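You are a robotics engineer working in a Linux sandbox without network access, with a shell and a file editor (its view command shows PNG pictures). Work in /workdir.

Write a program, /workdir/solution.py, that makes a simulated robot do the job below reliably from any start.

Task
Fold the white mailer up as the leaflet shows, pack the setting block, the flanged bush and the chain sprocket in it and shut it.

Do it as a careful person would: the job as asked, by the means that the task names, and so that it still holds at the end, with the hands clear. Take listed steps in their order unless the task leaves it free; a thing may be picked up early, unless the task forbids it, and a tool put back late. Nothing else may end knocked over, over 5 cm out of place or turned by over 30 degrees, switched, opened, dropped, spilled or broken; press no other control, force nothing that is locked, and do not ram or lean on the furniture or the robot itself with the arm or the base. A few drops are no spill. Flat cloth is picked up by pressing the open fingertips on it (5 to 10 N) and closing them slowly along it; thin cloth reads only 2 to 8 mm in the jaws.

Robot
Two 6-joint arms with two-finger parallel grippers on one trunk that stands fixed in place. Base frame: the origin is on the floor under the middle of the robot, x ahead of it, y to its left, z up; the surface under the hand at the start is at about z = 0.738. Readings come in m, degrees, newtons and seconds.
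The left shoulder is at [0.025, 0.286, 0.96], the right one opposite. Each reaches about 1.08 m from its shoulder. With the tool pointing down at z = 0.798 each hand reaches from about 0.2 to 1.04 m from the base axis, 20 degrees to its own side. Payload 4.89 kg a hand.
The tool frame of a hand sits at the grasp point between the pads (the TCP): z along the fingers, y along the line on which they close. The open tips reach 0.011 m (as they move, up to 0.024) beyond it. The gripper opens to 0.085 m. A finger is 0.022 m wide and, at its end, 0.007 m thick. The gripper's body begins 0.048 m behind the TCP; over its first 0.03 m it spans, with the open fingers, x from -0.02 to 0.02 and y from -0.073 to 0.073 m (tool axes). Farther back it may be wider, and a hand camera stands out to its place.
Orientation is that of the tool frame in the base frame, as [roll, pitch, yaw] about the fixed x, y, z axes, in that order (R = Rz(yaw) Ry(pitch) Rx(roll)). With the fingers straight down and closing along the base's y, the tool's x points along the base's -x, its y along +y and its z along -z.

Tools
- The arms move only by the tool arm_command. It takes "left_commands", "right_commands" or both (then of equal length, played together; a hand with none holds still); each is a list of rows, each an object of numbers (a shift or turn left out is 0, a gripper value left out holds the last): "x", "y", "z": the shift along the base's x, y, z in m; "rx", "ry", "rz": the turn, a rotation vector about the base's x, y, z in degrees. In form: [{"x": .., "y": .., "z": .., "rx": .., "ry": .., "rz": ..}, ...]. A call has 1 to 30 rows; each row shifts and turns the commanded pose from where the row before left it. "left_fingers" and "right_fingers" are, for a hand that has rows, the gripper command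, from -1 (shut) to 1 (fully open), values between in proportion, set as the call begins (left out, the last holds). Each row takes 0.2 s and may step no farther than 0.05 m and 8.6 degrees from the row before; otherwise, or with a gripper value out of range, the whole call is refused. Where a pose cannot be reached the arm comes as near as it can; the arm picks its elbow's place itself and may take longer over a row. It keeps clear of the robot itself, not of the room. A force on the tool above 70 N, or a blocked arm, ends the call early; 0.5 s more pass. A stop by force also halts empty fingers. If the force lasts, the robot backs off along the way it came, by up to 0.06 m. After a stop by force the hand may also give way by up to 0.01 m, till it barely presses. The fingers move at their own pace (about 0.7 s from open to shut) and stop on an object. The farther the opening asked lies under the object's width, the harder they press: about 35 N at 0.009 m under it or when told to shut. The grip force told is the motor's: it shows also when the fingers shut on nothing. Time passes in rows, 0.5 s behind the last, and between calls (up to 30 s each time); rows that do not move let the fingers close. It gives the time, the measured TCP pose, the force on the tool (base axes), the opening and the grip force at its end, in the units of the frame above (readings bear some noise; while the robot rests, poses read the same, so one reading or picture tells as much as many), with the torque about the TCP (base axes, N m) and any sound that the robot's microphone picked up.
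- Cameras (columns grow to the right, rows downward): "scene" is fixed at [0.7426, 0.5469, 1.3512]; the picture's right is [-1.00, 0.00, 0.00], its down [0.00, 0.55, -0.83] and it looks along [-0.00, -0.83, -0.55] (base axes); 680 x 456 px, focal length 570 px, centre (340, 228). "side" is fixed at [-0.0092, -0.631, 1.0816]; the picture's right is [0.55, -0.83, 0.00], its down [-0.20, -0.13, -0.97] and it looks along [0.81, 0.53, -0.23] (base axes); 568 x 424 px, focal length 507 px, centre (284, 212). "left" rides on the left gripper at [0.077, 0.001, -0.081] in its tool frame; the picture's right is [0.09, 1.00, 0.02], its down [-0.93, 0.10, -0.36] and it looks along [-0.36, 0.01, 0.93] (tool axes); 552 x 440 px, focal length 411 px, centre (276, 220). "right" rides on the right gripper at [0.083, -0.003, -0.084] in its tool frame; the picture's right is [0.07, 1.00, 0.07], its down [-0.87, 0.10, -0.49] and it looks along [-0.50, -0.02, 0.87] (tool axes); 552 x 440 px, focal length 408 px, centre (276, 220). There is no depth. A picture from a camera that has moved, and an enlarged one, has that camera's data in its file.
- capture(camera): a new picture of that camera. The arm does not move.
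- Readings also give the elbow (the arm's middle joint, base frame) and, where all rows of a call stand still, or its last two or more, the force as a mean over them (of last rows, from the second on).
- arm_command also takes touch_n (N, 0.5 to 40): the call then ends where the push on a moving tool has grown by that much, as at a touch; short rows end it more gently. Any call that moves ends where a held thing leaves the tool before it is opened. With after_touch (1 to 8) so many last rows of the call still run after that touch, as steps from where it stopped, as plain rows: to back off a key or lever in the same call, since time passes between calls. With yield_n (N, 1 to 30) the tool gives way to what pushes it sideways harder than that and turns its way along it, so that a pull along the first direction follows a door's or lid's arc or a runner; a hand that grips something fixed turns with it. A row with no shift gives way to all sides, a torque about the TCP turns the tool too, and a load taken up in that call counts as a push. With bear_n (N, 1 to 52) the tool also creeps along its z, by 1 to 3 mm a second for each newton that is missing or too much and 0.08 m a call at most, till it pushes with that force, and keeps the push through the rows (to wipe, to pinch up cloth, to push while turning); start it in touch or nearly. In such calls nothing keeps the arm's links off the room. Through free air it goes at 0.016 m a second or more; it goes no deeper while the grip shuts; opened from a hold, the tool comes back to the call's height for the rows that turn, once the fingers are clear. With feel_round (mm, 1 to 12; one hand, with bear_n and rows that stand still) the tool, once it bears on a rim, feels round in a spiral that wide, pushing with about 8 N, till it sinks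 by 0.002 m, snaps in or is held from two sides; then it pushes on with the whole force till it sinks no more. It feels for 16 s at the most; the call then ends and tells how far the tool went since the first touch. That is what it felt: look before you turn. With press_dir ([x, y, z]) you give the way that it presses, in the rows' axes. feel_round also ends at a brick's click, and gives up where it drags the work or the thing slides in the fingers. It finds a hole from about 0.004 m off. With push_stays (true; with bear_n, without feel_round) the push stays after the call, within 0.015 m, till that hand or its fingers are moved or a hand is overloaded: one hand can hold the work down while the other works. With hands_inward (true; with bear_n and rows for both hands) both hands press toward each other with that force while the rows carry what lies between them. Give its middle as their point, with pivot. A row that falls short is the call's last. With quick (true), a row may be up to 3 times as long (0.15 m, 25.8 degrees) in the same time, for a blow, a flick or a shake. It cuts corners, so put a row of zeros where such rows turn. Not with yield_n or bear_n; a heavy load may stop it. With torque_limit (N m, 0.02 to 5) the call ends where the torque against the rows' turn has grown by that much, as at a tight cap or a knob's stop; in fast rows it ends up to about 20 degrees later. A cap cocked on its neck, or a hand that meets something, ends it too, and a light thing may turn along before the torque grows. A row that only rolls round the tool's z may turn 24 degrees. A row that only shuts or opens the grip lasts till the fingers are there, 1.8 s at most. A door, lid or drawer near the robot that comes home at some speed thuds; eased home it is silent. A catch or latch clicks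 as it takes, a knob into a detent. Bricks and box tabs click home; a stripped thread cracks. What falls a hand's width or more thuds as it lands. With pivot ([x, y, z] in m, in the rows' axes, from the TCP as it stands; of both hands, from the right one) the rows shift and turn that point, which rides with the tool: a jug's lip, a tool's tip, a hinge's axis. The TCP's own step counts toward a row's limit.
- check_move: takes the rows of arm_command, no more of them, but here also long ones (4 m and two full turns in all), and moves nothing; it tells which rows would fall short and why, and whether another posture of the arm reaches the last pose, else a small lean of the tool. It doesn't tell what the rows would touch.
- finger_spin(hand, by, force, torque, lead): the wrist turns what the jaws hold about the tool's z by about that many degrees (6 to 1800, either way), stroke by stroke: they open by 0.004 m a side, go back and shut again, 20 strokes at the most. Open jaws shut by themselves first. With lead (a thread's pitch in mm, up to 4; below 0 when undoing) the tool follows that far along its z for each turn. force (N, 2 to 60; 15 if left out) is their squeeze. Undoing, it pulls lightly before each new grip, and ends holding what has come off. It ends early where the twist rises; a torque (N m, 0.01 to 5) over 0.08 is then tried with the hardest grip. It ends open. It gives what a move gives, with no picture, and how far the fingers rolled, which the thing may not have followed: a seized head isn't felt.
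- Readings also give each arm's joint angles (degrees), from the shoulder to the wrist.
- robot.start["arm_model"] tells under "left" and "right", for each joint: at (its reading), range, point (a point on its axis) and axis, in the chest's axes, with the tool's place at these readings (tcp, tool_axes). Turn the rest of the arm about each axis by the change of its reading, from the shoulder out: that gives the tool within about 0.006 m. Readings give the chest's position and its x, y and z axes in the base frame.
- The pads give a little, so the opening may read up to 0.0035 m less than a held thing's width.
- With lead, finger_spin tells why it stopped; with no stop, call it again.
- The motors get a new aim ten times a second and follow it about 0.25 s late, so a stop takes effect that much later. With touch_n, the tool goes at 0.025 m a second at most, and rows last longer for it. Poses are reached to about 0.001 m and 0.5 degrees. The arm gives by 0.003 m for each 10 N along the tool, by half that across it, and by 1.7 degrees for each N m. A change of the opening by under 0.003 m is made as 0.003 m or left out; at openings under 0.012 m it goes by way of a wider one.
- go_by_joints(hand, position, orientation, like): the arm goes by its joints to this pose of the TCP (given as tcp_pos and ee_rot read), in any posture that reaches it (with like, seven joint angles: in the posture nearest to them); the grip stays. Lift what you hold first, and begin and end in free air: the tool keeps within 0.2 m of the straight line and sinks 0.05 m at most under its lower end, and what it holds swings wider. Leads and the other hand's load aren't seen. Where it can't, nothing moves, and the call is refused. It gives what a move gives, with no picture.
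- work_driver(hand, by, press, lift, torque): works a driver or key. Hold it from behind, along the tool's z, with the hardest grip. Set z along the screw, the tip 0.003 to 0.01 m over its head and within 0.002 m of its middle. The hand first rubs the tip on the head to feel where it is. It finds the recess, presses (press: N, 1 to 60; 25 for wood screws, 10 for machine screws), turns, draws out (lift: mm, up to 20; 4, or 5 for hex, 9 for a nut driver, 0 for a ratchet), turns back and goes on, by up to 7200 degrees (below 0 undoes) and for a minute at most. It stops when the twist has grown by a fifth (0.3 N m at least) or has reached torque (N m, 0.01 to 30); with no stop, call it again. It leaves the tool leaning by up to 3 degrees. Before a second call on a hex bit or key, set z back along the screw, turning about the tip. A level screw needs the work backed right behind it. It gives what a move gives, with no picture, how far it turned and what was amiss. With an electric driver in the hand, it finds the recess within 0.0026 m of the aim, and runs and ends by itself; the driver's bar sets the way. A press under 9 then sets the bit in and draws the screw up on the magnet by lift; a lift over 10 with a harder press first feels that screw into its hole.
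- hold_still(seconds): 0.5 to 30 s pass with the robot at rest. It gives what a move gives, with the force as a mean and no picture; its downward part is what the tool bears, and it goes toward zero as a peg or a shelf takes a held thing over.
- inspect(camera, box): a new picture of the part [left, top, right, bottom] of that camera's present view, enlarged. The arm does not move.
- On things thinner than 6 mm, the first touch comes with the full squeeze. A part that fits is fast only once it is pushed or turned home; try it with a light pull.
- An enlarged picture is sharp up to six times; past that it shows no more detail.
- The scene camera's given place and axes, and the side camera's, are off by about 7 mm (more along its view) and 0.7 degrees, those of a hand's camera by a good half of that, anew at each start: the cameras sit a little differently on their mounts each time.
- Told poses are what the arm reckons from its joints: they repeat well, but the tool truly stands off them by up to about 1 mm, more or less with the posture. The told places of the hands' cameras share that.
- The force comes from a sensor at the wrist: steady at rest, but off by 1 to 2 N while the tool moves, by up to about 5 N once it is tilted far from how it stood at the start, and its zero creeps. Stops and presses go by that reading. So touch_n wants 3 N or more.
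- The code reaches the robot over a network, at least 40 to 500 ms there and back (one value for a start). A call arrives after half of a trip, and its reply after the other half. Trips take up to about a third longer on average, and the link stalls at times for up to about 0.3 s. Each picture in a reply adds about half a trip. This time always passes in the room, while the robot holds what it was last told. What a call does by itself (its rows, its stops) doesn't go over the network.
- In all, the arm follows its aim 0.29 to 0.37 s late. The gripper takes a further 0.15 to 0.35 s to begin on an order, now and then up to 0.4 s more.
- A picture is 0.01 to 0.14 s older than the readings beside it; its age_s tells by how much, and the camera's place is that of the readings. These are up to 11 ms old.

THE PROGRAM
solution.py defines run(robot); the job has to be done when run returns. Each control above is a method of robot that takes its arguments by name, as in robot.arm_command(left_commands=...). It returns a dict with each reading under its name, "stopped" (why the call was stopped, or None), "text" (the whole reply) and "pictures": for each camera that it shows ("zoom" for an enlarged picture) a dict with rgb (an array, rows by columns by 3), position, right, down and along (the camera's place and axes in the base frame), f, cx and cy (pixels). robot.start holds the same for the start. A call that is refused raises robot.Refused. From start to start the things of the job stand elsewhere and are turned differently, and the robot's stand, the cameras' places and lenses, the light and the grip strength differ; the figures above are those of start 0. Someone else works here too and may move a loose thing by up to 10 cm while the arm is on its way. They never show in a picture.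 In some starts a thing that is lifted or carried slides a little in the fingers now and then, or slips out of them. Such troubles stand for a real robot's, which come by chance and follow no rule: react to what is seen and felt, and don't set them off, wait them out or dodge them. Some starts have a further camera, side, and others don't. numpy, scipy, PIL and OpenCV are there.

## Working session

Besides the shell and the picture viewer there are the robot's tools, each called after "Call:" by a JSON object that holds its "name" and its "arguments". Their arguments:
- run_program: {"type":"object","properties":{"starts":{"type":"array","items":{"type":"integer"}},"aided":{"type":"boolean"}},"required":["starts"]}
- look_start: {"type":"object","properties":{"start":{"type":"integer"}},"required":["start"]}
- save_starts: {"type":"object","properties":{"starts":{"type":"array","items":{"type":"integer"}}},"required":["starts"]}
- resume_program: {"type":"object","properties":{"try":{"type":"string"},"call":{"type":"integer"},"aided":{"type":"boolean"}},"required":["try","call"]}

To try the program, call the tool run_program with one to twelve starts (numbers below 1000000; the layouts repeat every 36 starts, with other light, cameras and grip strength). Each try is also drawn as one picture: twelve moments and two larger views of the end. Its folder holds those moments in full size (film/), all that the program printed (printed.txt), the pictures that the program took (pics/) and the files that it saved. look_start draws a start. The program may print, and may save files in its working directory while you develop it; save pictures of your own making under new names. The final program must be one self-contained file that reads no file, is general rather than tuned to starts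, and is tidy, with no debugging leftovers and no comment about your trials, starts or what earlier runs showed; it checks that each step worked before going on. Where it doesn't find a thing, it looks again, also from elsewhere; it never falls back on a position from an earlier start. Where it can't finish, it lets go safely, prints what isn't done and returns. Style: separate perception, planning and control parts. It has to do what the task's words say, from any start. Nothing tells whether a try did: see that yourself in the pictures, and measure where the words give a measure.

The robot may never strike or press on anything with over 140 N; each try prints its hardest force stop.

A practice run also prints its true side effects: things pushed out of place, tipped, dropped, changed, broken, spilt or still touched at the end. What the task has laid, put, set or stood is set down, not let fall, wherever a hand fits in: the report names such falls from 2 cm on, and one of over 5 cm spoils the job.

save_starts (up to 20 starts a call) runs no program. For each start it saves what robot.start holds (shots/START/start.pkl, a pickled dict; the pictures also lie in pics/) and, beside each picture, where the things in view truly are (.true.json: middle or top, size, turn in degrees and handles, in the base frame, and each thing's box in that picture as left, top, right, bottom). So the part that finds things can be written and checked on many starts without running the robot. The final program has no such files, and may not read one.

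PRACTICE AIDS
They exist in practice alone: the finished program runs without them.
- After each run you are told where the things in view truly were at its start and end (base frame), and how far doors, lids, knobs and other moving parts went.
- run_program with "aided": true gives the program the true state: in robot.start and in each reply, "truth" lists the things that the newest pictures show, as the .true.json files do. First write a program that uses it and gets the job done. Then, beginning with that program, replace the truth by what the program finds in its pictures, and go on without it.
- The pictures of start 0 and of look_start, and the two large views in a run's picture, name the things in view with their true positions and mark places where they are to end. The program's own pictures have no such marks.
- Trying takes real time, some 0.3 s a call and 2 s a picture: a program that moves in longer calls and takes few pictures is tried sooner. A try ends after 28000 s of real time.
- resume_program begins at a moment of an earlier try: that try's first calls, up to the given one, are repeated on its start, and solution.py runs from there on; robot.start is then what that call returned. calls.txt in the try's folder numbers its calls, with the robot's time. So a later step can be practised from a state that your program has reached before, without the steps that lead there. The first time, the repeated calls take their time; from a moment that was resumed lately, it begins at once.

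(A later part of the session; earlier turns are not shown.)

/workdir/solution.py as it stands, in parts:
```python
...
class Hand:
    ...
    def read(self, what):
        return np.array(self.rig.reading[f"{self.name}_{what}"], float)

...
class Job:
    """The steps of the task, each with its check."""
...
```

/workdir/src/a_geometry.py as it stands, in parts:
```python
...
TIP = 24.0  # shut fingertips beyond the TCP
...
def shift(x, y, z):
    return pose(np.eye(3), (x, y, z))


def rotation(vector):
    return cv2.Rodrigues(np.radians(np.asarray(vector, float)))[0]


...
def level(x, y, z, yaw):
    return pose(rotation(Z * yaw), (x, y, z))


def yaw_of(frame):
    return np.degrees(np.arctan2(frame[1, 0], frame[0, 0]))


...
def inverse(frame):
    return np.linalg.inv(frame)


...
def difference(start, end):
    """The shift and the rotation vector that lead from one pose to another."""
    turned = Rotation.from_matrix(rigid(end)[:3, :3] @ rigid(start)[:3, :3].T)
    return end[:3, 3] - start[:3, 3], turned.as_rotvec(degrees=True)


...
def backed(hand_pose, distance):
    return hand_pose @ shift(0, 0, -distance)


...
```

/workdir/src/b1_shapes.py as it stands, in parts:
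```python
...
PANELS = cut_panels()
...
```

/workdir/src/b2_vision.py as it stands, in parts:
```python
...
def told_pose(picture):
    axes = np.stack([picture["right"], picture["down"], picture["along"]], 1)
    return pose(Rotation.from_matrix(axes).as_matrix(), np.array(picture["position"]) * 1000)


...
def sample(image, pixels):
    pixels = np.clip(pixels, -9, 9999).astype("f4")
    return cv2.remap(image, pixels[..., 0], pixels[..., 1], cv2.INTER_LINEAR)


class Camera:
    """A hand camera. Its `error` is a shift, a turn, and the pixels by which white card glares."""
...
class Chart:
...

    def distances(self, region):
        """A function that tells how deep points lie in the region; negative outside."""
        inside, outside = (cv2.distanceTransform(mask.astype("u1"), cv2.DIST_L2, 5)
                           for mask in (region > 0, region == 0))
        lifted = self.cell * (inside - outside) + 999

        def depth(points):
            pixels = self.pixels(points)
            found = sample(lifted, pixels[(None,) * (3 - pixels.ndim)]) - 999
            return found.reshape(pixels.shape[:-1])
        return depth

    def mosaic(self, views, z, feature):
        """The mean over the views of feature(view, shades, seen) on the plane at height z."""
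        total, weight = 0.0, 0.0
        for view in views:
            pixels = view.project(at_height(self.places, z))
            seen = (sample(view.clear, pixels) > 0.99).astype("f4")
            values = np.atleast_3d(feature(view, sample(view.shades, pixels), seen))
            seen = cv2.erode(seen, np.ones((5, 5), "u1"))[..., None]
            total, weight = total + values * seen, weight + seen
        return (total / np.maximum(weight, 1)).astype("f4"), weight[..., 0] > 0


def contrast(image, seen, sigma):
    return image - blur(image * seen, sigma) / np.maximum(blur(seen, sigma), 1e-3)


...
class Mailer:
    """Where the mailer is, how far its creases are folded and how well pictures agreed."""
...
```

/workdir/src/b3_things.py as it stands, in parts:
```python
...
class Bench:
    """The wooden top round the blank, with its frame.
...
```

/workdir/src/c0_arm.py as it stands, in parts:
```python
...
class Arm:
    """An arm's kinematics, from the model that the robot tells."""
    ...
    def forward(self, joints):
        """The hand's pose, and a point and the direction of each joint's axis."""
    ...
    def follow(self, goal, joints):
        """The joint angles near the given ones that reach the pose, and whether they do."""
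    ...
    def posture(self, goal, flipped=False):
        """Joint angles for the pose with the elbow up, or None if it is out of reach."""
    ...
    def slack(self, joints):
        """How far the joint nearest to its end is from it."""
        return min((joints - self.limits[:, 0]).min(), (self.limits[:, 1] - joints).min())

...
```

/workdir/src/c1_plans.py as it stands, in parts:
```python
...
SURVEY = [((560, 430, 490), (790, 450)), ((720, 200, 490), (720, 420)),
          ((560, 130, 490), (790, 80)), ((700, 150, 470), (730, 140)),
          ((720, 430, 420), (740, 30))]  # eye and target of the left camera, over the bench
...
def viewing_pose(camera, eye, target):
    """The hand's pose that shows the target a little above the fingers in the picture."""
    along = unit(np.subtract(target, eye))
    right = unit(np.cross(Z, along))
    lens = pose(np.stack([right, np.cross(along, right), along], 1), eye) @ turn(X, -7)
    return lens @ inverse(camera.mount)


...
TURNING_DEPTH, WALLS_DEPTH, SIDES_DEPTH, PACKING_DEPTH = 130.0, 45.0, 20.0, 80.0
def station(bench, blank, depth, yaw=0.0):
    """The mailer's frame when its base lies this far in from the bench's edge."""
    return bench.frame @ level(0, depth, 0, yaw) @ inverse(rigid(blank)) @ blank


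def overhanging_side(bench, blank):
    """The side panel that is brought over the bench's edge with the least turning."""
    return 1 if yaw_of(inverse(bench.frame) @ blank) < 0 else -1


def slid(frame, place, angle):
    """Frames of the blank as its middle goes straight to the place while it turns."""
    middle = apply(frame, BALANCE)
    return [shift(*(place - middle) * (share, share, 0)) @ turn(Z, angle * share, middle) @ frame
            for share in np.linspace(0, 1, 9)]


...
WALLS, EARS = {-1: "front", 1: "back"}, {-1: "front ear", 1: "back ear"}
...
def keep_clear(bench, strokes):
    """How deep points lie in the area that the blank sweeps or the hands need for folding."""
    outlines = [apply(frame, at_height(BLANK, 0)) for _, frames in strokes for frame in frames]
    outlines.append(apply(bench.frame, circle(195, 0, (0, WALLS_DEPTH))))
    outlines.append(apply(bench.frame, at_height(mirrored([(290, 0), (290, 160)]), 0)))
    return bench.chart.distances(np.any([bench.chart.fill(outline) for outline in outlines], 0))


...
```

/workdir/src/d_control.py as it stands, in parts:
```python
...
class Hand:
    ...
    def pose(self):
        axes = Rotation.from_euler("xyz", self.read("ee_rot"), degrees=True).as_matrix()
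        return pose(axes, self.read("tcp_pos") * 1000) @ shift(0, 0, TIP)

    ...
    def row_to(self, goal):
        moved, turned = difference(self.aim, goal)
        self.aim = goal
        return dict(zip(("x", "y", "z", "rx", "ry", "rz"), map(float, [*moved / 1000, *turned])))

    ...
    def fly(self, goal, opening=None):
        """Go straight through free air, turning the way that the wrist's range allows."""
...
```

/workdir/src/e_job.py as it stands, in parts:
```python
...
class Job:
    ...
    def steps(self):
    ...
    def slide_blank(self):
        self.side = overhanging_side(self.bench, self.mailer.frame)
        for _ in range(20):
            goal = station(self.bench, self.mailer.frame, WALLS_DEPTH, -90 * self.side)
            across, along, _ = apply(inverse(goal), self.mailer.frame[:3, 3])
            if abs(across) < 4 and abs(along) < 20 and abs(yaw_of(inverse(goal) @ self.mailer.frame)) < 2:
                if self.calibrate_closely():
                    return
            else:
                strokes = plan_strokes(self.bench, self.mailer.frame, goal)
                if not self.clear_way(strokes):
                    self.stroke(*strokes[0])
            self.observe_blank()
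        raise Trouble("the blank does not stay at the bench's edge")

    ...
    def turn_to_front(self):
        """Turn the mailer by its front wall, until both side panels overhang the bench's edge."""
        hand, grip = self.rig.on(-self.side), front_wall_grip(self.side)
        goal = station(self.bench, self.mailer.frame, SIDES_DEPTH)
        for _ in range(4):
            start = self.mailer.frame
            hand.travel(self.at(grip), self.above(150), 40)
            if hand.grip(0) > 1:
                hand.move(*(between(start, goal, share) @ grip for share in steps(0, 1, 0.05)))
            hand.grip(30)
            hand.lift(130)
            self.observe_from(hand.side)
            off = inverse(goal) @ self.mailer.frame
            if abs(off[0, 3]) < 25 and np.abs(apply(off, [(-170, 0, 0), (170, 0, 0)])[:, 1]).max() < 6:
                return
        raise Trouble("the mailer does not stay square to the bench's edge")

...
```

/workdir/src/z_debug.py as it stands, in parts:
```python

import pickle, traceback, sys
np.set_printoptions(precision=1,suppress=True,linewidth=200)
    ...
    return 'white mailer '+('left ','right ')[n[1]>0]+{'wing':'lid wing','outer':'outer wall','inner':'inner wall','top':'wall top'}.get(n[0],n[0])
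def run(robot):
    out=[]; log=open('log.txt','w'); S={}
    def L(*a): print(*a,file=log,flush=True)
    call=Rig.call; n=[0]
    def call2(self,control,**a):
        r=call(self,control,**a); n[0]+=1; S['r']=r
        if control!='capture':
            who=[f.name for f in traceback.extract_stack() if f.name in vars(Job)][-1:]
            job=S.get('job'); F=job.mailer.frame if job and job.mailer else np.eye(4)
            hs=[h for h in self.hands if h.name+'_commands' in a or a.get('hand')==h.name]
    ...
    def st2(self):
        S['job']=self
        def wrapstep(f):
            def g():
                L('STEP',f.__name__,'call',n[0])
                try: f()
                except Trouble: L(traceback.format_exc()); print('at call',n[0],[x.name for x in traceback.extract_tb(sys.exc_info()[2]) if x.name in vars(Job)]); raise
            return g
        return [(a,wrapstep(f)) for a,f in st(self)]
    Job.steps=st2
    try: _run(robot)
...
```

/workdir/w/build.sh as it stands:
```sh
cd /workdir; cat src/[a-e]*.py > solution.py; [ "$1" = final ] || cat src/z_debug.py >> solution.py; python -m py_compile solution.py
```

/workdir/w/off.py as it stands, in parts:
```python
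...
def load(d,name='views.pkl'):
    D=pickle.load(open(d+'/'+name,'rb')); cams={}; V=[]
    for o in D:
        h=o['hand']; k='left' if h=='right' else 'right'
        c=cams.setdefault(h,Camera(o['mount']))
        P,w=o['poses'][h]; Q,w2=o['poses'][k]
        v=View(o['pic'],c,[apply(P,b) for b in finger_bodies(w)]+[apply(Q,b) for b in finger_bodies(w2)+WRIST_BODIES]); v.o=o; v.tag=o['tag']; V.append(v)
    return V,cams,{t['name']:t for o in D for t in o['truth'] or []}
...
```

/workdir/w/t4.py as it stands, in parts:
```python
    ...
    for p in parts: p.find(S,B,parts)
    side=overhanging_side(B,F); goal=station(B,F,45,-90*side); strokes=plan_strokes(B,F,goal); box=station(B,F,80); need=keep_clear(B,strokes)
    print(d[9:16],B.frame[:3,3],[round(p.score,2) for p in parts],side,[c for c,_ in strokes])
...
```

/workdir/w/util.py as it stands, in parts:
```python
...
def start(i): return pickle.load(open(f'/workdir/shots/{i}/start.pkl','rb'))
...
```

View /workdir/w/a.png

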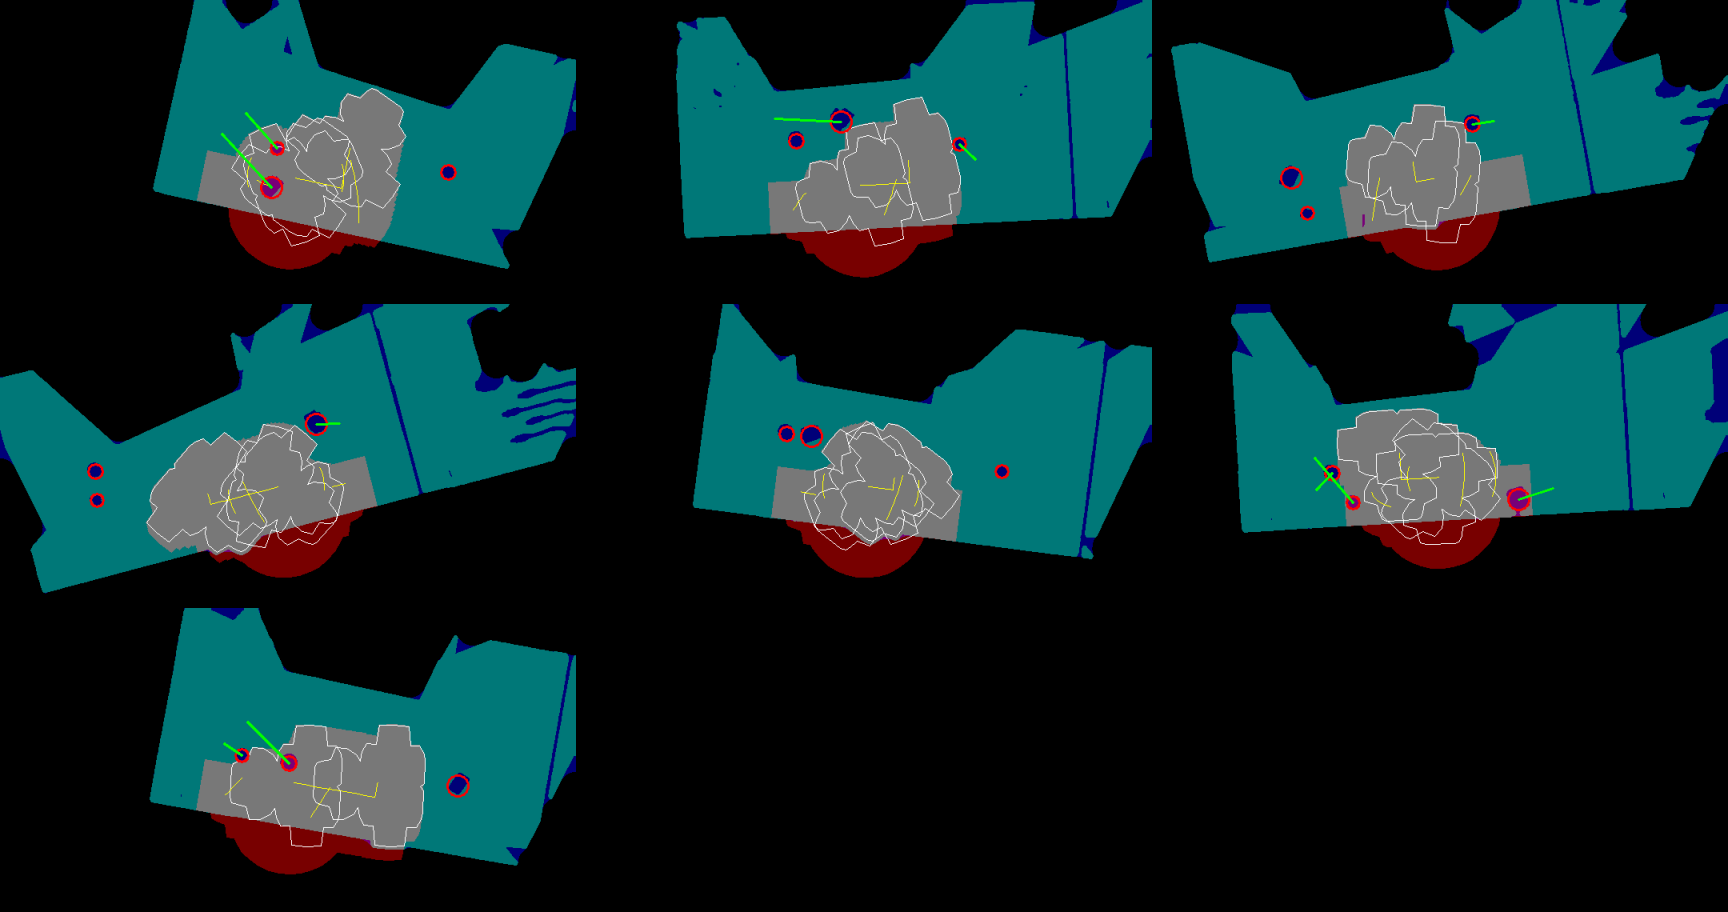

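```bash
cd /workdir && python - <<'E'
import re
p='src/b2_vision.py'; s=open(p).read()
old=s[s.index("    def distances(self, region):"):s.index("    def mosaic(self")]
s=s.replace(old,"")
s=s.replace('''def contrast(image, seen, sigma):''','''class Region:
    """An area on a chart. Called with points, it tells how deep they lie in it; negative outside."""

    def __init__(self, chart, mask):
        inside, outside = (cv2.distanceTransform(part.astype("u1"), cv2.DIST_L2, 5)
                           for part in (mask > 0, mask == 0))
        self.chart, self.depth = chart, chart.cell * (inside - outside)

    def __call__(self, points):
        pixels = self.chart.pixels(points)
        found = sample(self.depth + 999, pixels[(None,) * (3 - pixels.ndim)]) - 999
        return found.reshape(pixels.shape[:-1])


def contrast(image, seen, sigma):''')
open(p,'w').write(s)
p='src/b3_things.py'; s=open(p).read()
s=s.replace("chart.distances(","Region(chart, ")
open(p,'w').write(s)
p='src/c1_plans.py'; s=open(p).read()
s=s.replace("bench.chart.distances(","Region(bench.chart, ")
open(p,'w').write(s)
p='src/z_debug.py'; s=open(p).read()
s=s.replace("import pickle, traceback, sys","import pickle, traceback, sys, io, zlib, base64\nRESUME={}")
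s=s.replace('''def run(robot):
    out=[]''','''class _P(pickle.Pickler):
    def persistent_id(self,o):
        if o is self.robot: return 'robot'
        if isinstance(o,type) and globals().get(o.__name__) is o: return o.__name__
class _U(pickle.Unpickler):
    def persistent_load(self,k): return self.robot if k=='robot' else globals()[k]
def run(robot):
    out=[]''')
s=s.replace('''                L('STEP',f.__name__,'call',n[0])
''','''                L('STEP',f.__name__,'call',n[0])
                b=io.BytesIO(); p=_P(b); p.robot=robot; keep=self.rig.reading; self.rig.reading={k:v for k,v in keep.items() if k not in('pictures','truth')}; p.dump((self.__dict__,f.__name__,n[0])); self.rig.reading=keep
                open(f'state_{f.__name__}_{n[0]}.txt','wb').write(base64.b64encode(zlib.compress(b.getvalue())))
''')
s=s.replace('''        return [(a,wrapstep(f)) for a,f in st(self)]
''','''        todo=st(self); names=[f.__name__ for a,f in todo]
        return [(a,wrapstep(f)) for a,f in todo[names.index(S.get('first',names[0])):names.index(globals().get('LAST') or names[-1])+1]]
    if RESUME:
        def init2(self,robot):
            u=_U(io.BytesIO(zlib.decompress(base64.b64decode(RESUME)))); u.robot=robot
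            self.__dict__,S['first'],n[0]=u.load()
        Job.__init__=init2
''')
open(p,'w').write(s)
open('w/build.sh','w').write('''cd /workdir; cat src/[a-e]*.py > solution.py
[ "$1" = final ] || cat src/z_debug.py >> solution.py
[ -f "$1" ] && echo "RESUME='$(cat $1)'" >> solution.py && echo $1
[ -n "$LAST" ] && echo "LAST='$LAST'" >> solution.py
python -m py_compile solution.py
''')
E
sh w/build.sh
```

```text
(no output)
```

Call:
{"name": "run_program", "arguments": {"starts": [28], "aided": true}}

```text
start 28: the program ran to its end; ended at 14 s after 8 calls; force stops 0; side effects: none; picture: runs/047_start28/film.png
truly, at the start (base frame, m): white mailer middle [0.739, -0.076, 0.746], turned -87.0 degrees; setting block middle [0.897, 0.148, 0.754], turned -17.0 degrees; white mailer inside top [0.743, -0.076, 0.747], turned -87.0 degrees; flanged bush middle [0.927, -0.371, 0.754], turned -156.0 degrees; chain sprocket middle [0.758, 0.278, 0.755], turned 176.0 degrees; white mailer right inner wall middle [0.747, -0.238, 0.746], turned to 0.0 degrees (shut 90.0, open 0.0); white mailer right front ear middle [0.67, -0.182, 0.746], turned to -0.0 degrees (shut 90.0, open 0.0); white mailer right wall top middle [0.746, -0.211, 0.746], turned to -0.0 degrees (shut 90.0, open 0.0); white mailer right outer wall middle [0.744, -0.184, 0.746], turned to -0.0 degrees (shut 90.0, open 0.0); white mailer left front ear middle [0.659, 0.022, 0.746], turned to -0.0 degrees (shut 90.0, open 0.0); white mailer left inner wall middle [0.73, 0.087, 0.746], turned to 0.0 degrees (shut 90.0, open 0.0); white mailer left wall top middle [0.731, 0.06, 0.746], turned to -0.0 degrees (shut 90.0, open 0.0); white mailer right back ear middle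 [0.819, -0.174, 0.746], turned to 0.0 degrees (shut 90.0, open 0.0); white mailer left outer wall middle [0.733, 0.032, 0.746], turned to -0.0 degrees (shut 90.0, open 0.0); white mailer front wall middle [0.663, -0.08, 0.746], turned to 0.0 degrees (shut 90.0, open 0.0); white mailer left back ear middle [0.808, 0.03, 0.746], turned to 0.0 degrees (shut 90.0, open 0.0)
truly, at the end (base frame, m): white mailer middle [0.739, -0.076, 0.746], turned -87.0 degrees; setting block middle [0.897, 0.148, 0.754], turned -17.0 degrees; white mailer inside top [0.743, -0.076, 0.747], turned -87.0 degrees; flanged bush middle [0.927, -0.371, 0.754], turned -156.0 degrees; chain sprocket middle [0.758, 0.278, 0.755], turned 176.0 degrees; white mailer left front ear middle [0.659, 0.022, 0.746], turned to -0.0 degrees (shut 90.0, open 0.0); white mailer left inner wall middle [0.73, 0.087, 0.746], turned to 0.0 degrees (shut 90.0, open 0.0); white mailer left wall top middle [0.731, 0.06, 0.746], turned to -0.0 degrees (shut 90.0, open 0.0); white mailer left outer wall middle [0.733, 0.032, 0.746], turned to -0.0 degrees (shut 90.0, open 0.0); white mailer left back ear middle [0.808, 0.03, 0.746], turned to 0.0 degrees (shut 90.0, open 0.0); white mailer front wall middle [0.663, -0.08, 0.746], turned to 0.0 degrees (shut 90.0, open 0.0)
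truly, parts that move: white mailer right inner wall turns from 90 (shut) to 0 (open) degrees: 0 at the start, 0 to 0 on the way, 0 at the end; white mailer right front ear turns from 90 (shut) to 0 (open) degrees: -0 at the start, -0 to -0 on the way, -0 at the end; white mailer right wall top turns from 90 (shut) to 0 (open) degrees: -0 at the start, -0 to -0 on the way, -0 at the end; white mailer right outer wall turns from 90 (shut) to 0 (open) degrees: -0 at the start, -0 to -0 on the way, -0 at the end; white mailer left front ear turns from 90 (shut) to 0 (open) degrees: -0 at the start, -0 to -0 on the way, -0 at the end; white mailer left inner wall turns from 90 (shut) to 0 (open) degrees: 0 at the start, 0 to 0 on the way, 0 at the end; white mailer left wall top turns from 90 (shut) to 0 (open) degrees: -0 at the start, -0 to -0 on the way, -0 at the end; white mailer right back ear turns from 90 (shut) to 0 (open) degrees: 0 at the start, 0 to 0 on the way, 0 at the end
at call 8 ['survey', 'survey_pictures', 'pictures_from']
Stopped: the left arm has no posture for a pose. Not done: find the mailer and the parts; bring the blank to the bench's edge; raise the front and back walls; fold in the ears and roll the side walls over them; pack the parts; fold the lid's wings and flap; shut the lid.
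```

```bash
cd /workdir && tail -22 runs/047_start28/log.txt | cut -c1-200; cat > w/k.py <<'E'
exec(open('/workdir/w/off.py').read())
class H: pass
def mkhands(k):
    st=pickle.load(open(f'/workdir/shots/{k}/start.pkl','rb')); hands=[]
    for n,s in (('left',-1),('right',1)):
        h=H(); h.side=s; h.name=n; h.arm=Arm(st['arm_model'][n],st['chest position']); hands.append(h)
        P=pose(Rotation.from_euler('xyz',st[n+'_ee_rot'],degrees=True).as_matrix(),np.array(st[n+'_tcp_pos'])*1000)@shift(0,0,TIP)
        h.camera=Camera(inverse(P)@told_pose(st['pictures'][n]))
    return hands
E
python - <<'E'
exec(open('/workdir/w/k.py').read())
hs=mkhands(28); print(hs[0].arm.limits.T, hs[1].arm.limits.T)
for k in (28,0,4):
  for h in mkhands(k):
    print(k,h.name,h.camera.mount[:3,2])
    for (x,y,z),t in SURVEY:
        g=viewing_pose(h.camera,(x,-h.side*y,738+z),(t[0],-h.side*t[1],738)); print('  ',g[:3,3],g[:3,2],g[:3,0],h.arm.posture(g))
E
```

```text
  File "solution.py", line 1799, in g
    try: f()
         ~^^
  File "solution.py", line 1296, in survey
    views = self.survey_pictures()
  File "solution.py", line 1266, in survey_pictures
    return self.pictures_from(lambda side: [
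           ~~~~~~~~~~~~~~~~~~^^^^^^^^^^^^^^^
        ((x, -side * y, BENCH_HEIGHT + z), (target[0], -side * target[1], BENCH_HEIGHT))
        ^^^^^^^^^^^^^^^^^^^^^^^^^^^^^^^^^^^^^^^^^^^^^^^^^^^^^^^^^^^^^^^^^^^^^^^^^^^^^^^^
        for (x, y, z), target in SURVEY])
        ^^^^^^^^^^^^^^^^^^^^^^^^^^^^^^^^^
  File "solution.py", line 1261, in pictures_from
    views += [hand.look(eye, target) for eye, target in places(hand.side)]
              ~~~~~~~~~^^^^^^^^^^^^^
  File "solution.py", line 1205, in look
    self.fly(viewing_pose(self.camera, eye, target))
    ~~~~~~~~^^^^^^^^^^^^^^^^^^^^^^^^^^^^^^^^^^^^^^^^
  File "solution.py", line 1159, in fly
    raise Trouble(f"the {self.name} arm has no posture for a pose")
<run_path>.Trouble: the left arm has no posture for a pose

[[-170.  -95.    2.  -66. -170. -175.]
 [ 170.  112.  164.  273.  170.  175.]] [[-170.  -95.    2.  -66. -170. -175.]
 [ 170.  112.  164.  273.  170.  175.]]
28 left [-0.47  0.02  0.88]
   [ 644.9   430.84 1127.38] [ 0.07  0.   -1.  ] [-1.   -0.05 -0.07] [-14.74   7.79  81.56  93.47  89.05 -11.87]
   [ 726.52  282.8  1125.85] [ 0.    0.06 -1.  ] [-0.04 -1.   -0.06] [ 1.54 25.05 58.18 83.38 93.17 89.41]
   [ 642.07  105.48 1128.02] [ 0.08 -0.02 -1.  ] [-0.97  0.25 -0.08] [16.75 18.58 68.16 91.39 90.12  2.35]
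   [ 737.92  130.48 1083.44] [-0.28  0.09 -0.96] [-0.89  0.34  0.29] None
   [ 719.08  317.72 1089.26] [ 0.02 -0.38 -0.92] [-0.01  0.92 -0.38] [ -11.8    20.63   71.71   88.38   67.71 -101.89]
28 right [-0.42 -0.    0.91]
   [ 646.4  -443.29 1135.93] [ 0.13  0.03 -0.99] [-0.98  0.17 -0.13] [-17.37   5.94  83.35  96.09  85.94  -7.18]
   [ 714.24 -285.52 1134.35] [ 0.04 -0.11 -0.99] [ 0.09  0.99 -0.11] [ 2.7  22.1  61.93 86.25 96.57 97.57]
   [ 647.13 -116.95 1136.59] [ 0.13  0.07 -0.99] [-0.98 -0.12 -0.13] [14.71 15.98 71.5  95.52 87.83  7.56]
   [ 747.03 -140.39 1090.47] [-0.24 -0.03 -0.97] [-0.94 -0.22  0.24] [11.44 51.96 15.39 53.29 89.18 -1.65]
   [ 731.33 -318.59 1098.19] [-0.02  0.44 -0.9 ] [-0.13 -0.89 -0.43] [-12.7   24.    65.72  82.25  64.98 -96.93]
0 left [-0.36  0.01  0.93]
   [ 656.17  432.21 1138.71] [ 0.19  0.04 -0.98] [-0.98  0.01 -0.19] [-14.33   5.13  85.41 101.94  89.61 -14.44]
   [ 726.13  294.35 1136.97] [-0.03  0.18 -0.98] [-0.09 -0.98 -0.18] [  3.31  27.33  53.19  78.44 100.16  88.36]
   [ 653.16  103.48 1139.43] [ 0.2  -0.02 -0.98] [-0.93  0.3  -0.2 ] [17.61 16.13 72.19 99.89 92.54 -0.03]
   [ 752.    126.21 1089.86] [-0.16  0.08 -0.98] [-0.9   0.4   0.18] [ 13.56  48.45  22.64  61.18  92.3  -10.07]
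   [ 719.84  310.55 1103.6 ] [ 0.05 -0.49 -0.87] [ 0.05  0.87 -0.49] [ -13.89   19.44   73.22   88.07   60.58 -107.12]
0 right [-0.49 -0.02  0.87]
   [ 648.03 -432.92 1124.43] [ 0.05  0.06 -1.  ] [-0.99  0.16 -0.04] [-16.48   9.04  80.01  90.97  85.61  -7.47]
   [ 724.71 -286.04 1122.84] [ 0.07 -0.03 -1.  ] [ 0.07  1.   -0.02] [ 0.69 21.71 64.41 90.03 91.75 94.63]
   [ 645.7  -106.55 1125.1 ] [ 0.04  0.08 -1.  ] [-0.99 -0.14 -0.05] [14.97 19.23 67.42 90.02 86.23  6.76]
   [ 740.39 -131.57 1079.5 ] [-0.32 -0.04 -0.95] [-0.92 -0.23  0.32] None
   [ 721.09 -313.75 1087.51] [-0.05  0.36 -0.93] [-0.12 -0.93 -0.36] [-10.64  23.55  66.76  83.18  69.66 -95.74]
4 left [-0.36 -0.03  0.93]
   [ 653.67  442.01 1140.57] [ 0.19  0.03 -0.98] [-0.97 -0.13 -0.19] [-15.72   4.9   85.26 101.23  88.81  -7.94]
   [ 716.15  292.75 1138.86] [-0.02  0.17 -0.98] [ 0.05 -0.98 -0.17] [ 3.39 25.32 56.02 79.85 99.98 96.21]
   [ 653.66  113.58 1141.28] [ 0.2  -0.03 -0.98] [-0.97  0.16 -0.2 ] [16.4  15.47 72.74 99.64 91.71  6.66]
   [ 754.34  135.94 1092.19] [-0.16  0.07 -0.98] [-0.95  0.27  0.18] [12.63 48.46 22.23 60.55 91.91 -3.1 ]
   [ 729.69  313.19 1104.85] [ 0.04 -0.49 -0.87] [-0.09  0.87 -0.49] [-13.81  21.29  70.28  86.43  60.9  -99.44]
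4 right [-0.42  0.    0.91]
   [ 652.84 -444.07 1131.9 ] [ 0.13  0.02 -0.99] [-0.98  0.16 -0.13] [-16.84   6.84  83.01  96.84  86.78  -7.72]
   [ 714.03 -291.93 1130.2 ] [ 0.03 -0.11 -0.99] [ 0.07  0.99 -0.11] [ 2.13 22.3  62.07 85.86 96.51 96.01]
   [ 653.54 -115.78 1132.6 ] [ 0.13  0.06 -0.99] [-0.98 -0.14 -0.14] [15.01 17.   70.73 95.74 88.66  6.78]
   [ 751.44 -139.15 1084.35] [-0.24 -0.05 -0.97] [-0.94 -0.24  0.24] [11.73 52.98 14.41 53.42 89.89 -2.45]
   [ 731.92 -311.19 1096.41] [-0.01  0.44 -0.9 ] [-0.12 -0.89 -0.43] [-12.09  23.43  67.08  84.19  64.77 -96.99]
```

```bash
cd /workdir && sed -i 's/((700, 150, 470), (730, 140))/((675, 150, 450), (755, 130))/' src/c1_plans.py && cat > w/mock.py <<'E'
import glob,pickle,sys,time,traceback,collections
src=''.join(open(f).read() for f in sorted(glob.glob('/workdir/src/[a-e]*.py')))
exec(compile(src,'src','exec'))
np.set_printoptions(precision=1,suppress=True,linewidth=170)
class R: pass
def trial(k,ex,ang,side):
    r=R(); r.start=pickle.load(open(f'/workdir/shots/{k}/start.pkl','rb')); job=Job(r); rd=dict(r.start); rd.update(stopped=None,text='',heard='click'); job.rig.reading=rd
    bad=collections.OrderedDict()
    def setp(h,P,q):
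        rd[h.name+'_tcp_pos']=backed(P,TIP)[:3,3]/1000; rd[h.name+'_ee_rot']=Rotation.from_matrix(P[:3,:3]).as_euler('xyz',degrees=True); rd[h.name+'_joint angles']=np.insert(q,2,0)
    def call(control,**a):
        who='/'.join([f.name for f in traceback.extract_stack() if f.name in vars(Job)][-2:]); job.rig.sounds+='click'
        for h in job.hands:
            if control=='go_by_joints' and a['hand']==h.name:
                q=np.array(a['like'])[Arm.MOVING]; setp(h,h.arm.forward(q)[0],q)
            for row in a.get(h.name+'_commands',[]):
                P=h.pose; P=pose(rotation([row[c] for c in('rx','ry','rz')])@P[:3,:3],P[:3,3]+1000*np.array([row[c] for c in 'xyz'])) if a.get('pivot') else (lambda T:pose(rotation([row[c] for c in('rx','ry','rz')])@T[:3,:3],T[:3,3]+1000*np.array([row[c] for c in 'xyz']))@shift(0,0,TIP))(backed(P,TIP))
                q,ok=h.arm.follow(P,h.joints); s=h.arm.slack(q) if ok else -99
                if s<8: bad[who,h.name]=min(bad.get((who,h.name),(99,)),(round(s),str(q)))
                if np.abs(q-h.joints).max()>25: bad[who,h.name,'jump']=str(q)
                setp(h,P,q)
            if h.name+'_commands' in a and np.linalg.norm(difference(h.pose,h.aim))>1: bad[who,h.name,'drift']=np.array(difference(h.pose,h.aim)).ravel()
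            if h.name+'_fingers' in a: rd[h.name+'_gripper_width']=max(.003,(a[h.name+'_fingers']+1)*.0425)
        return rd
    job.rig.call=call
    job.bench=Bench.__new__(Bench); job.bench.frame=level(ex,0,738,-90+ang); job.side=side
    job.mailer=Mailer(job.bench.frame@level(0,WALLS_DEPTH,0,-90*side),{n:0 for n in PANELS})
    for h in job.hands: h.picture=lambda:None
    job.calibrate=lambda *a:True; job.feel_blank=lambda:None
    def observe(hand,vp,creases=(),cases=({},),**k):
        hand.fly(vp,0)
        if 'turn_to_front' in [f.name for f in traceback.extract_stack()]: job.mailer.frame=station(job.bench,job.mailer.frame,SIDES_DEPTH)
        return job.mailer.folds
    job.observe=observe
    def after(name,fn):
        f=getattr(job,name)
        def g(*a): r=f(*a); fn(*a); return r
        setattr(job,name,g)
    after('raise_wall',lambda end,s:job.mailer.folds.update({WALLS[end]:81}))
    after('fold_ear',lambda s,end:job.mailer.folds.update({(EARS[end],s):97}))
    after('fold_sides',lambda:setattr(job.mailer,'frame',station(job.bench,job.mailer.frame,PACKING_DEPTH)))
    for n in ('calibrate_closely','raise_walls','fold_sides','fold_lid_edges','shut'):
        try: getattr(job,n)()
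        except Trouble as t:
            if 'stay shut' not in str(t): bad[n]=str(t),[(f.name,f.lineno) for f in traceback.extract_tb(sys.exc_info()[2]) if f.name in vars(Job)][-2:]
    print(k,ex,ang,side)
    for a,b in bad.items(): print('    ',a,b)
for k,ex,ang in ((0,583,-15),(28,583,15),(4,625,-15),(9,625,15)):
    for side in (-1,1): trial(k,ex,ang,side)
E
python w/mock.py 2>&1 | head -70
```

```text
0 583 -15 -1
     ('calibrate_closely/pictures_from', 'left', 'drift') [ 8.5 -4.2  1.5  0.  -0.   0. ]
     ('calibrate_closely/pictures_from', 'right', 'drift') [-7.2 -3.   0.3  0.  -0.   0. ]
     ('pictures_from/rest', 'right', 'drift') [ 2.   2.7  0.2  0.   0.  -0. ]
     ('raise_walls/observe', 'right', 'drift') [-4.5 -7.  -1.5 -0.  -0.   0. ]
     ('raise_wall/rest', 'right', 'drift') [ 4.5  7.   1.5 -0.  -0.   0. ]
     ('raise_walls/raise_wall', 'right') (-7, '[  46.5   76.7   48.3  -73.1 -152.1   50.1]')
     ('raise_walls/raise_wall', 'right', 'drift') [ 4.2 15.8 17.  -0.   0.  -0. ]
     ('raise_walls/raise_wall', 'left', 'drift') [ -3.  -11.2  12.    0.   -0.   -0. ]
     ('fold_sides/turn_to_front', 'right', 'drift') [ 4.5  7.   1.5 -0.   0.   0. ]
     ('observe_from/observe', 'right', 'drift') [  7.5 -12.    2.1  -0.   -0.   -0. ]
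     ('fold_sides/rest', 'right', 'drift') [-8.4  5.8  2.3 -0.   0.   0. ]
     ('fold_sides', 'left', 'drift') [-9.2  8.8 -3.7 -0.   0.   0. ]
     ('fold_ears/fold_ear', 'right', 'drift') [  0.4 -11.7  -9.7  -0.   -0.   -0. ]
     ('fold_sides/hold_ears', 'right', 'drift') [-7.5 12.  -2.1  0.   0.   0. ]
     ('observe_from/observe', 'left', 'drift') [-3.8 12.7 -4.   0.  -0.   0. ]
     ('fold_ears/fold_ear', 'left', 'drift') [ 9.1  7.4 -8.   0.  -0.  -0. ]
     ('fold_sides/roll_side', 'left', 'drift') [ -1.  -11.4   3.5  -0.   -0.    0. ]
     ('fold_sides/roll_side', 'right', 'drift') [ 1.   9.7  1.8 -0.   0.  -0. ]
     ('fold_sides/rest', 'left', 'drift') [ 4.8 -1.3  0.5  0.   0.  -0. ]
     ('fold_lid_edges/rest', 'right', 'drift') [16.  16.1 16.1 -0.   0.   0. ]
     ('fold_lid_edges/pinch', 'left', 'drift') [ 8.8  6.3 -6.2  0.  -0.   0. ]
     ('fold_lid_edges/fold_wing', 'right', 'drift') [ -5.4 -20.1 -12.   -0.   -0.   -0. ]
     ('fold_lid_edges', 'right', 'drift') [ -3.6 -13.3  -4.3  -0.   -0.    0. ]
     ('fold_lid_edges/pinch', 'right', 'drift') [-12.4  -2.8 -11.8  -0.    0.    0. ]
     ('fold_lid_edges/fold_wing', 'left', 'drift') [ 0.3  1.1 -1.8 -0.  -0.   0. ]
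     ('observe_lid/observe', 'left', 'drift') [-5.9 15.1 -6.3  0.  -0.   0. ]
     ('shut', 'left', 'drift') [  5.9 -15.1   6.3   0.   -0.    0. ]
     ('shut/rest', 'left', 'drift') [  5.9 -15.1   6.3   0.    0.   -0. ]
0 583 -15 1
     ('calibrate_closely/pictures_from', 'left', 'drift') [ 8.5 -4.2  1.5  0.  -0.  -0. ]
     ('calibrate_closely/pictures_from', 'right', 'drift') [-7.2 -3.   0.3  0.  -0.  -0. ]
     ('pictures_from/rest', 'right', 'drift') [ 2.   2.7  0.2  0.   0.  -0. ]
     ('raise_walls/observe', 'left', 'drift') [-3.3 11.  -2.9  0.  -0.  -0. ]
     ('raise_wall/rest', 'left', 'drift') [  3.3 -11.    2.9  -0.    0.   -0. ]
     ('raise_walls/raise_wall', 'left', 'drift') [ -4.2 -15.8  17.    0.   -0.   -0. ]
     ('raise_walls/raise_wall', 'right', 'drift') [ 3.  11.2 12.  -0.   0.  -0. ]
     ('fold_sides/turn_to_front', 'left', 'drift') [  3.3 -11.    2.9   0.    0.   -0. ]
     fold_sides ('the left arm has no posture for a pose', [('observe_from', 1337), ('observe', 31)])
     fold_lid_edges ('the left arm has no posture for a pose', [('observe_from', 1337), ('observe', 31)])
     shut ('the left arm has no posture for a pose', [('observe_lid', 1697), ('observe', 31)])
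28 583 15 -1
     ('calibrate_closely/pictures_from', 'left', 'drift') [-4.5  3.8  0.3 -0.  -0.   0. ]
     ('pictures_from/rest', 'left', 'drift') [ 0.4 -2.3  0.1 -0.   0.   0. ]
     ('calibrate_closely/pictures_from', 'right', 'drift') [-3.3 -3.   0.2  0.   0.  -0. ]
     ('pictures_from/rest', 'right', 'drift') [ 0.6  1.3  0.   0.   0.  -0. ]
     ('raise_walls/observe', 'right', 'drift') [ -1.4 -10.   -2.2  -0.   -0.    0. ]
     ('raise_wall/rest', 'right', 'drift') [ 1.4 10.   2.2 -0.   0.   0. ]
     ('raise_walls/raise_wall', 'right', 'drift') [-4.2 15.8 17.  -0.  -0.  -0. ]
     ('raise_walls/raise_wall', 'left', 'drift') [  3.  -11.2  12.    0.    0.   -0. ]
     ('fold_sides/turn_to_front', 'right', 'drift') [ 1.4 10.   2.2 -0.  -0.   0. ]
     fold_sides ('the right arm has no posture for a pose', [('observe_from', 1337), ('observe', 31)])
     ('observe_from/observe', 'left', 'drift') [-7.8 -7.3 -2.5 -0.   0.   0. ]
     ('fold_lid_edges/pinch', 'left', 'drift') [-11.2   2.2  -7.7  -0.    0.    0. ]
     fold_lid_edges ('the right arm has no posture for a pose', [('fold_lid_edges', 1683), ('fold_wing', 1661)])
     ('observe_lid/observe', 'left', 'drift') [ -9.2 -10.5  -4.5  -0.   -0.    0. ]
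     ('shut', 'left', 'drift') [ 9.2 10.5  4.5  0.  -0.  -0. ]
     ('shut/rest', 'left', 'drift') [ 9.2 10.5  4.5 -0.   0.   0. ]
28 583 15 1
     ('calibrate_closely/pictures_from', 'left', 'drift') [-4.5  3.8  0.3 -0.  -0.  -0. ]
     ('pictures_from/rest', 'left', 'drift') [ 0.4 -2.3  0.1 -0.   0.   0. ]
     ('calibrate_closely/pictures_from', 'right', 'drift') [-3.3 -3.   0.2  0.  -0.  -0. ]
     ('pictures_from/rest', 'right', 'drift') [ 0.6  1.3  0.   0.   0.  -0. ]
     ('raise_walls/observe', 'left', 'drift') [-6.   6.4 -1.7  0.  -0.  -0. ]
     ('raise_wall/rest', 'left', 'drift') [ 6.  -6.4  1.7  0.   0.  -0. ]
     ('raise_walls/raise_wall', 'left') (-7, '[  46.5   76.7   48.2  -73.2 -152.1   50.1]')
     ('raise_walls/raise_wall', 'left', 'drift') [  4.2 -15.8  17.    0.    0.   -0. ]
     ('raise_walls/raise_wall', 'right', 'drift') [-3.  11.2 12.  -0.  -0.  -0. ]
     ('fold_sides/turn_to_front', 'left', 'drift') [ 6.  -6.4  1.7  0.   0.  -0. ]
     ('observe_from/observe', 'left', 'drift') [-2.5  9.  -2.   0.   0.  -0. ]
```

```bash
cd /workdir && sed -i 's/moved, turned = difference(self.aim, goal)/moved, turned = difference(backed(self.aim, TIP), backed(goal, TIP))/' src/d_control.py && python w/mock.py 2>&1 | head -70
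```

```text
0 583 -15 -1
     ('raise_walls/raise_wall', 'right') (-16, '[  47.7   80.7   38.1  -81.5 -151.7   52.6]')
0 583 -15 1
     fold_sides ('the left arm has no posture for a pose', [('observe_from', 1337), ('observe', 31)])
     fold_lid_edges ('the left arm has no posture for a pose', [('observe_from', 1337), ('observe', 31)])
     shut ('the left arm has no posture for a pose', [('observe_lid', 1697), ('observe', 31)])
28 583 15 -1
     fold_sides ('the right arm has no posture for a pose', [('observe_from', 1337), ('observe', 31)])
     fold_lid_edges ('the right arm has no posture for a pose', [('fold_lid_edges', 1683), ('fold_wing', 1661)])
     ('shut', 'left') (-99, '[ 37.3  85.2  -0.8  46.1 115.7 151.3]')
28 583 15 1
     ('raise_walls/raise_wall', 'left') (-16, '[  47.7   80.7   38.   -81.6 -151.7   52.6]')
4 625 -15 -1
     ('raise_walls/raise_wall', 'right') (-18, '[  45.2   85.8   25.7  -84.2 -152.5   47.4]')
4 625 -15 1
     fold_sides ('the left arm has no posture for a pose', [('observe_from', 1337), ('observe', 31)])
     fold_lid_edges ('the left arm has no posture for a pose', [('observe_from', 1337), ('observe', 31)])
     shut ('the left arm has no posture for a pose', [('observe_lid', 1697), ('observe', 31)])
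9 625 15 -1
     fold_sides ('the right arm has no posture for a pose', [('observe_from', 1337), ('observe', 31)])
     fold_lid_edges ('the right arm has no posture for a pose', [('fold_lid_edges', 1683), ('fold_wing', 1661)])
     ('shut', 'left') (-99, '[ 34.5  75.5  14.7  57.9 114.6 146.7]')
9 625 15 1
     ('raise_walls/raise_wall', 'left') (-18, '[  45.2   85.7   26.   -84.1 -152.5   47.4]')
```

```bash
cd /workdir && python - <<'E'
s=open('w/mock.py').read()
s=s.replace("def trial(k,ex,ang,side):","def trial(k,ex,ang,side,off=0):").replace("level(ex,0,738,-90+ang);","level(ex,0,738,-90+ang)@shift(off,0,0);").replace("print(k,ex,ang,side)","print(k,ex,ang,side,off)")
s=s[:s.index("for k,ex,ang in ((0")]
open('w/mock.py','w').write(s)
E
python - <<'E'
exec(open('/workdir/w/mock.py').read())
for off in (-150,-75,75):
    for side in (-1,1): trial(28,620,15,side,off)
for ang in (0,5,10):
    for side in (-1,1): trial(28,620,ang,side,0)
E
```

```text
28 620 15 -1 -150
     raise_walls ('the left arm has no posture for a pose', [('raise_walls', 1511), ('raise_wall', 1490)])
     fold_sides ('the right arm has no posture for a pose', [('observe_from', 1337), ('observe', 31)])
     fold_lid_edges ('the right arm has no posture for a pose', [('fold_lid_edges', 1683), ('fold_wing', 1661)])
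28 620 15 1 -150
     raise_walls ('the left arm has no posture for a pose', [('raise_walls', 1511), ('raise_wall', 1490)])
28 620 15 -1 -75
     ('raise_walls/raise_wall', 'left') (3, '[ -7.7  21.2 161.3  92.6 -67.3  90. ]')
     fold_sides ('the right arm has no posture for a pose', [('observe_from', 1337), ('observe', 31)])
     fold_lid_edges ('the right arm has no posture for a pose', [('fold_lid_edges', 1683), ('fold_wing', 1661)])
28 620 15 1 -75
     ('raise_walls/raise_wall', 'left') (3, '[  42.1   71.6   55.5  -62.7 -153.2   40.7]')
28 620 15 -1 75
     raise_walls ('the right arm has no posture for a pose', [('raise_walls', 1511), ('raise_wall', 1490)])
     fold_sides ('the right arm has no posture for a pose', [('observe_from', 1337), ('observe', 31)])
     fold_lid_edges ('the right arm has no posture for a pose', [('fold_lid_edges', 1683), ('fold_wing', 1661)])
     ('shut', 'left') (-99, '[ 35.   86.5 -15.8  50.9 106.  142.8]')
     ('shut', 'left', 'jump') [ 35.   86.5 -15.8  50.9 106.  142.8]
     ('observe_lid/observe', 'left') (-99, '[ 38.6  86.  -15.8  52.1 107.7 138.9]')
     ('observe_lid/observe', 'left', 'jump') [ 42.3  68.7  16.1  70.  112.6 128. ]
28 620 15 1 75
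     ('raise_walls/raise_wall', 'left') (-99, '[  47.2   91.7    5.9  -89.1 -146.5   49. ]')
28 620 0 -1 0
     fold_sides ('the right arm has no posture for a pose', [('observe_from', 1337), ('observe', 31)])
     fold_lid_edges ('the right arm has no posture for a pose', [('fold_lid_edges', 1683), ('fold_wing', 1661)])
     ('shut', 'left') (-1, '[ 39.8  84.7   1.4  53.5 122.9 139.6]')
28 620 0 1 0
     fold_sides ('the left arm has no posture for a pose', [('observe_from', 1337), ('observe', 31)])
     fold_lid_edges ('the left arm has no posture for a pose', [('observe_from', 1337), ('observe', 31)])
     shut ('the left arm has no posture for a pose', [('observe_lid', 1697), ('observe', 31)])
28 620 5 -1 0
     fold_sides ('the right arm has no posture for a pose', [('observe_from', 1337), ('observe', 31)])
     fold_lid_edges ('the right arm has no posture for a pose', [('fold_lid_edges', 1683), ('fold_wing', 1661)])
     ('shut', 'left') (-99, '[ 38.   84.2   2.3  52.2 121.1 142.9]')
     ('observe_lid/observe', 'left') (-77, '[ 50.2 105.8 -75.1  31.4 125.5  87. ]')
     ('shut/rest', 'left') (-106, '[   0.4   94.9 -103.5   -9.    97.4    8.1]')
28 620 5 1 0
28 620 10 -1 0
     fold_sides ('the right arm has no posture for a pose', [('observe_from', 1337), ('observe', 31)])
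     fold_lid_edges ('the right arm has no posture for a pose', [('fold_lid_edges', 1683), ('fold_wing', 1661)])
     ('shut', 'left') (-99, '[ 36.3  82.2   3.4  51.7 118.1 145. ]')
     ('observe_lid/observe', 'left') (-72, '[ 28.4 107.1 -69.7  37.1  93.5 122.7]')
     ('shut/rest', 'left') (-106, '[  -6.8   93.3 -103.5  -10.7   94.4   -1.5]')
28 620 10 1 0
     ('raise_walls/raise_wall', 'left') (-4, '[  45.4   79.3   37.4  -69.8 -153.4   37. ]')
```

```bash
cd /workdir && python - <<'E'
p='src/e_job.py'; s=open(p).read()
s=s.replace('''for share in steps(0, 1, 0.05)))
''','''for share in steps(0, 1, 0.05)))
                self.mailer.frame = goal
''')
open(p,'w').write(s)
E
python - <<'E'
exec(open('/workdir/w/mock.py').read())
for ex in (583,620):
  for ang,off in ((15,0),(15,-40),(15,-75),(8,0),(8,-40),(0,0)):
    for side in (-1,1): trial(28,ex,ang,side,off)
E
```

```text
28 583 15 -1 0
28 583 15 1 0
     ('raise_walls/raise_wall', 'left') (-16, '[  47.7   80.7   38.   -81.6 -151.7   52.6]')
28 583 15 -1 -40
     ('raise_walls/raise_wall', 'left') (3, '[  6.2  21.2 160.7  91.9 -81.2  90. ]')
28 583 15 1 -40
     ('raise_walls/raise_wall', 'left') (-5, '[  46.1   74.2   51.9  -71.3 -152.2   49.2]')
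28 583 15 -1 -75
     raise_walls ('the left arm has no posture for a pose', [('raise_walls', 1511), ('raise_wall', 1490)])
28 583 15 1 -75
     raise_walls ('the left arm has no posture for a pose', [('raise_walls', 1511), ('raise_wall', 1490)])
28 583 8 -1 0
28 583 8 1 0
     ('raise_walls/raise_wall', 'left') (2, '[  47.7   74.4   48.2  -64.3 -153.4   37.6]')
28 583 8 -1 -40
     ('raise_walls/raise_wall', 'left') (3, '[-12.4  21.3 161.4  92.7 -55.6  90. ]')
28 583 8 1 -40
     ('raise_walls/raise_wall', 'left') (7, '[-26.3  21.2 156.8  88.  -26.7  90. ]')
28 583 0 -1 0
28 583 0 1 0
28 620 15 -1 0
28 620 15 1 0
     ('raise_walls/raise_wall', 'left') (-18, '[  45.5   85.    27.5  -83.7 -152.4   48. ]')
28 620 15 -1 -40
28 620 15 1 -40
     ('raise_walls/raise_wall', 'left') (-6, '[  43.7   76.9   44.5  -71.6 -152.8   44.4]')
28 620 15 -1 -75
     ('raise_walls/raise_wall', 'left') (3, '[ -7.7  21.2 161.3  92.6 -67.3  90. ]')
28 620 15 1 -75
     ('raise_walls/raise_wall', 'left') (3, '[  42.1   71.6   55.5  -62.7 -153.2   40.7]')
28 620 8 -1 0
28 620 8 1 0
     ('raise_walls/raise_wall', 'left') (2, '[  45.3   77.    41.1  -64.2 -153.6   32.4]')
28 620 8 -1 -40
28 620 8 1 -40
28 620 0 -1 0
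28 620 0 1 0
```

```bash
cd /workdir && python - <<'E'
p='src/c1_plans.py'; s=open(p).read()
old=s[s.index("def overhanging_side"):s.index("def slid(")]
s=s.replace(old,'''def overhanging_side(bench):
    """The side panel to bring over the bench's edge, so that both walls lie in the wrists' range."""
    return -1 if yaw_of(bench.frame) > -90 else 1


''')
open(p,'w').write(s)
p='src/e_job.py'; s=open(p).read()
s=s.replace("overhanging_side(self.bench, self.mailer.frame)","overhanging_side(self.bench)")
open(p,'w').write(s)
E
sed -i 's/overhanging_side(B,F)/overhanging_side(B)/' w/t4.py; sh w/build.sh
```

```text
(no output)
```

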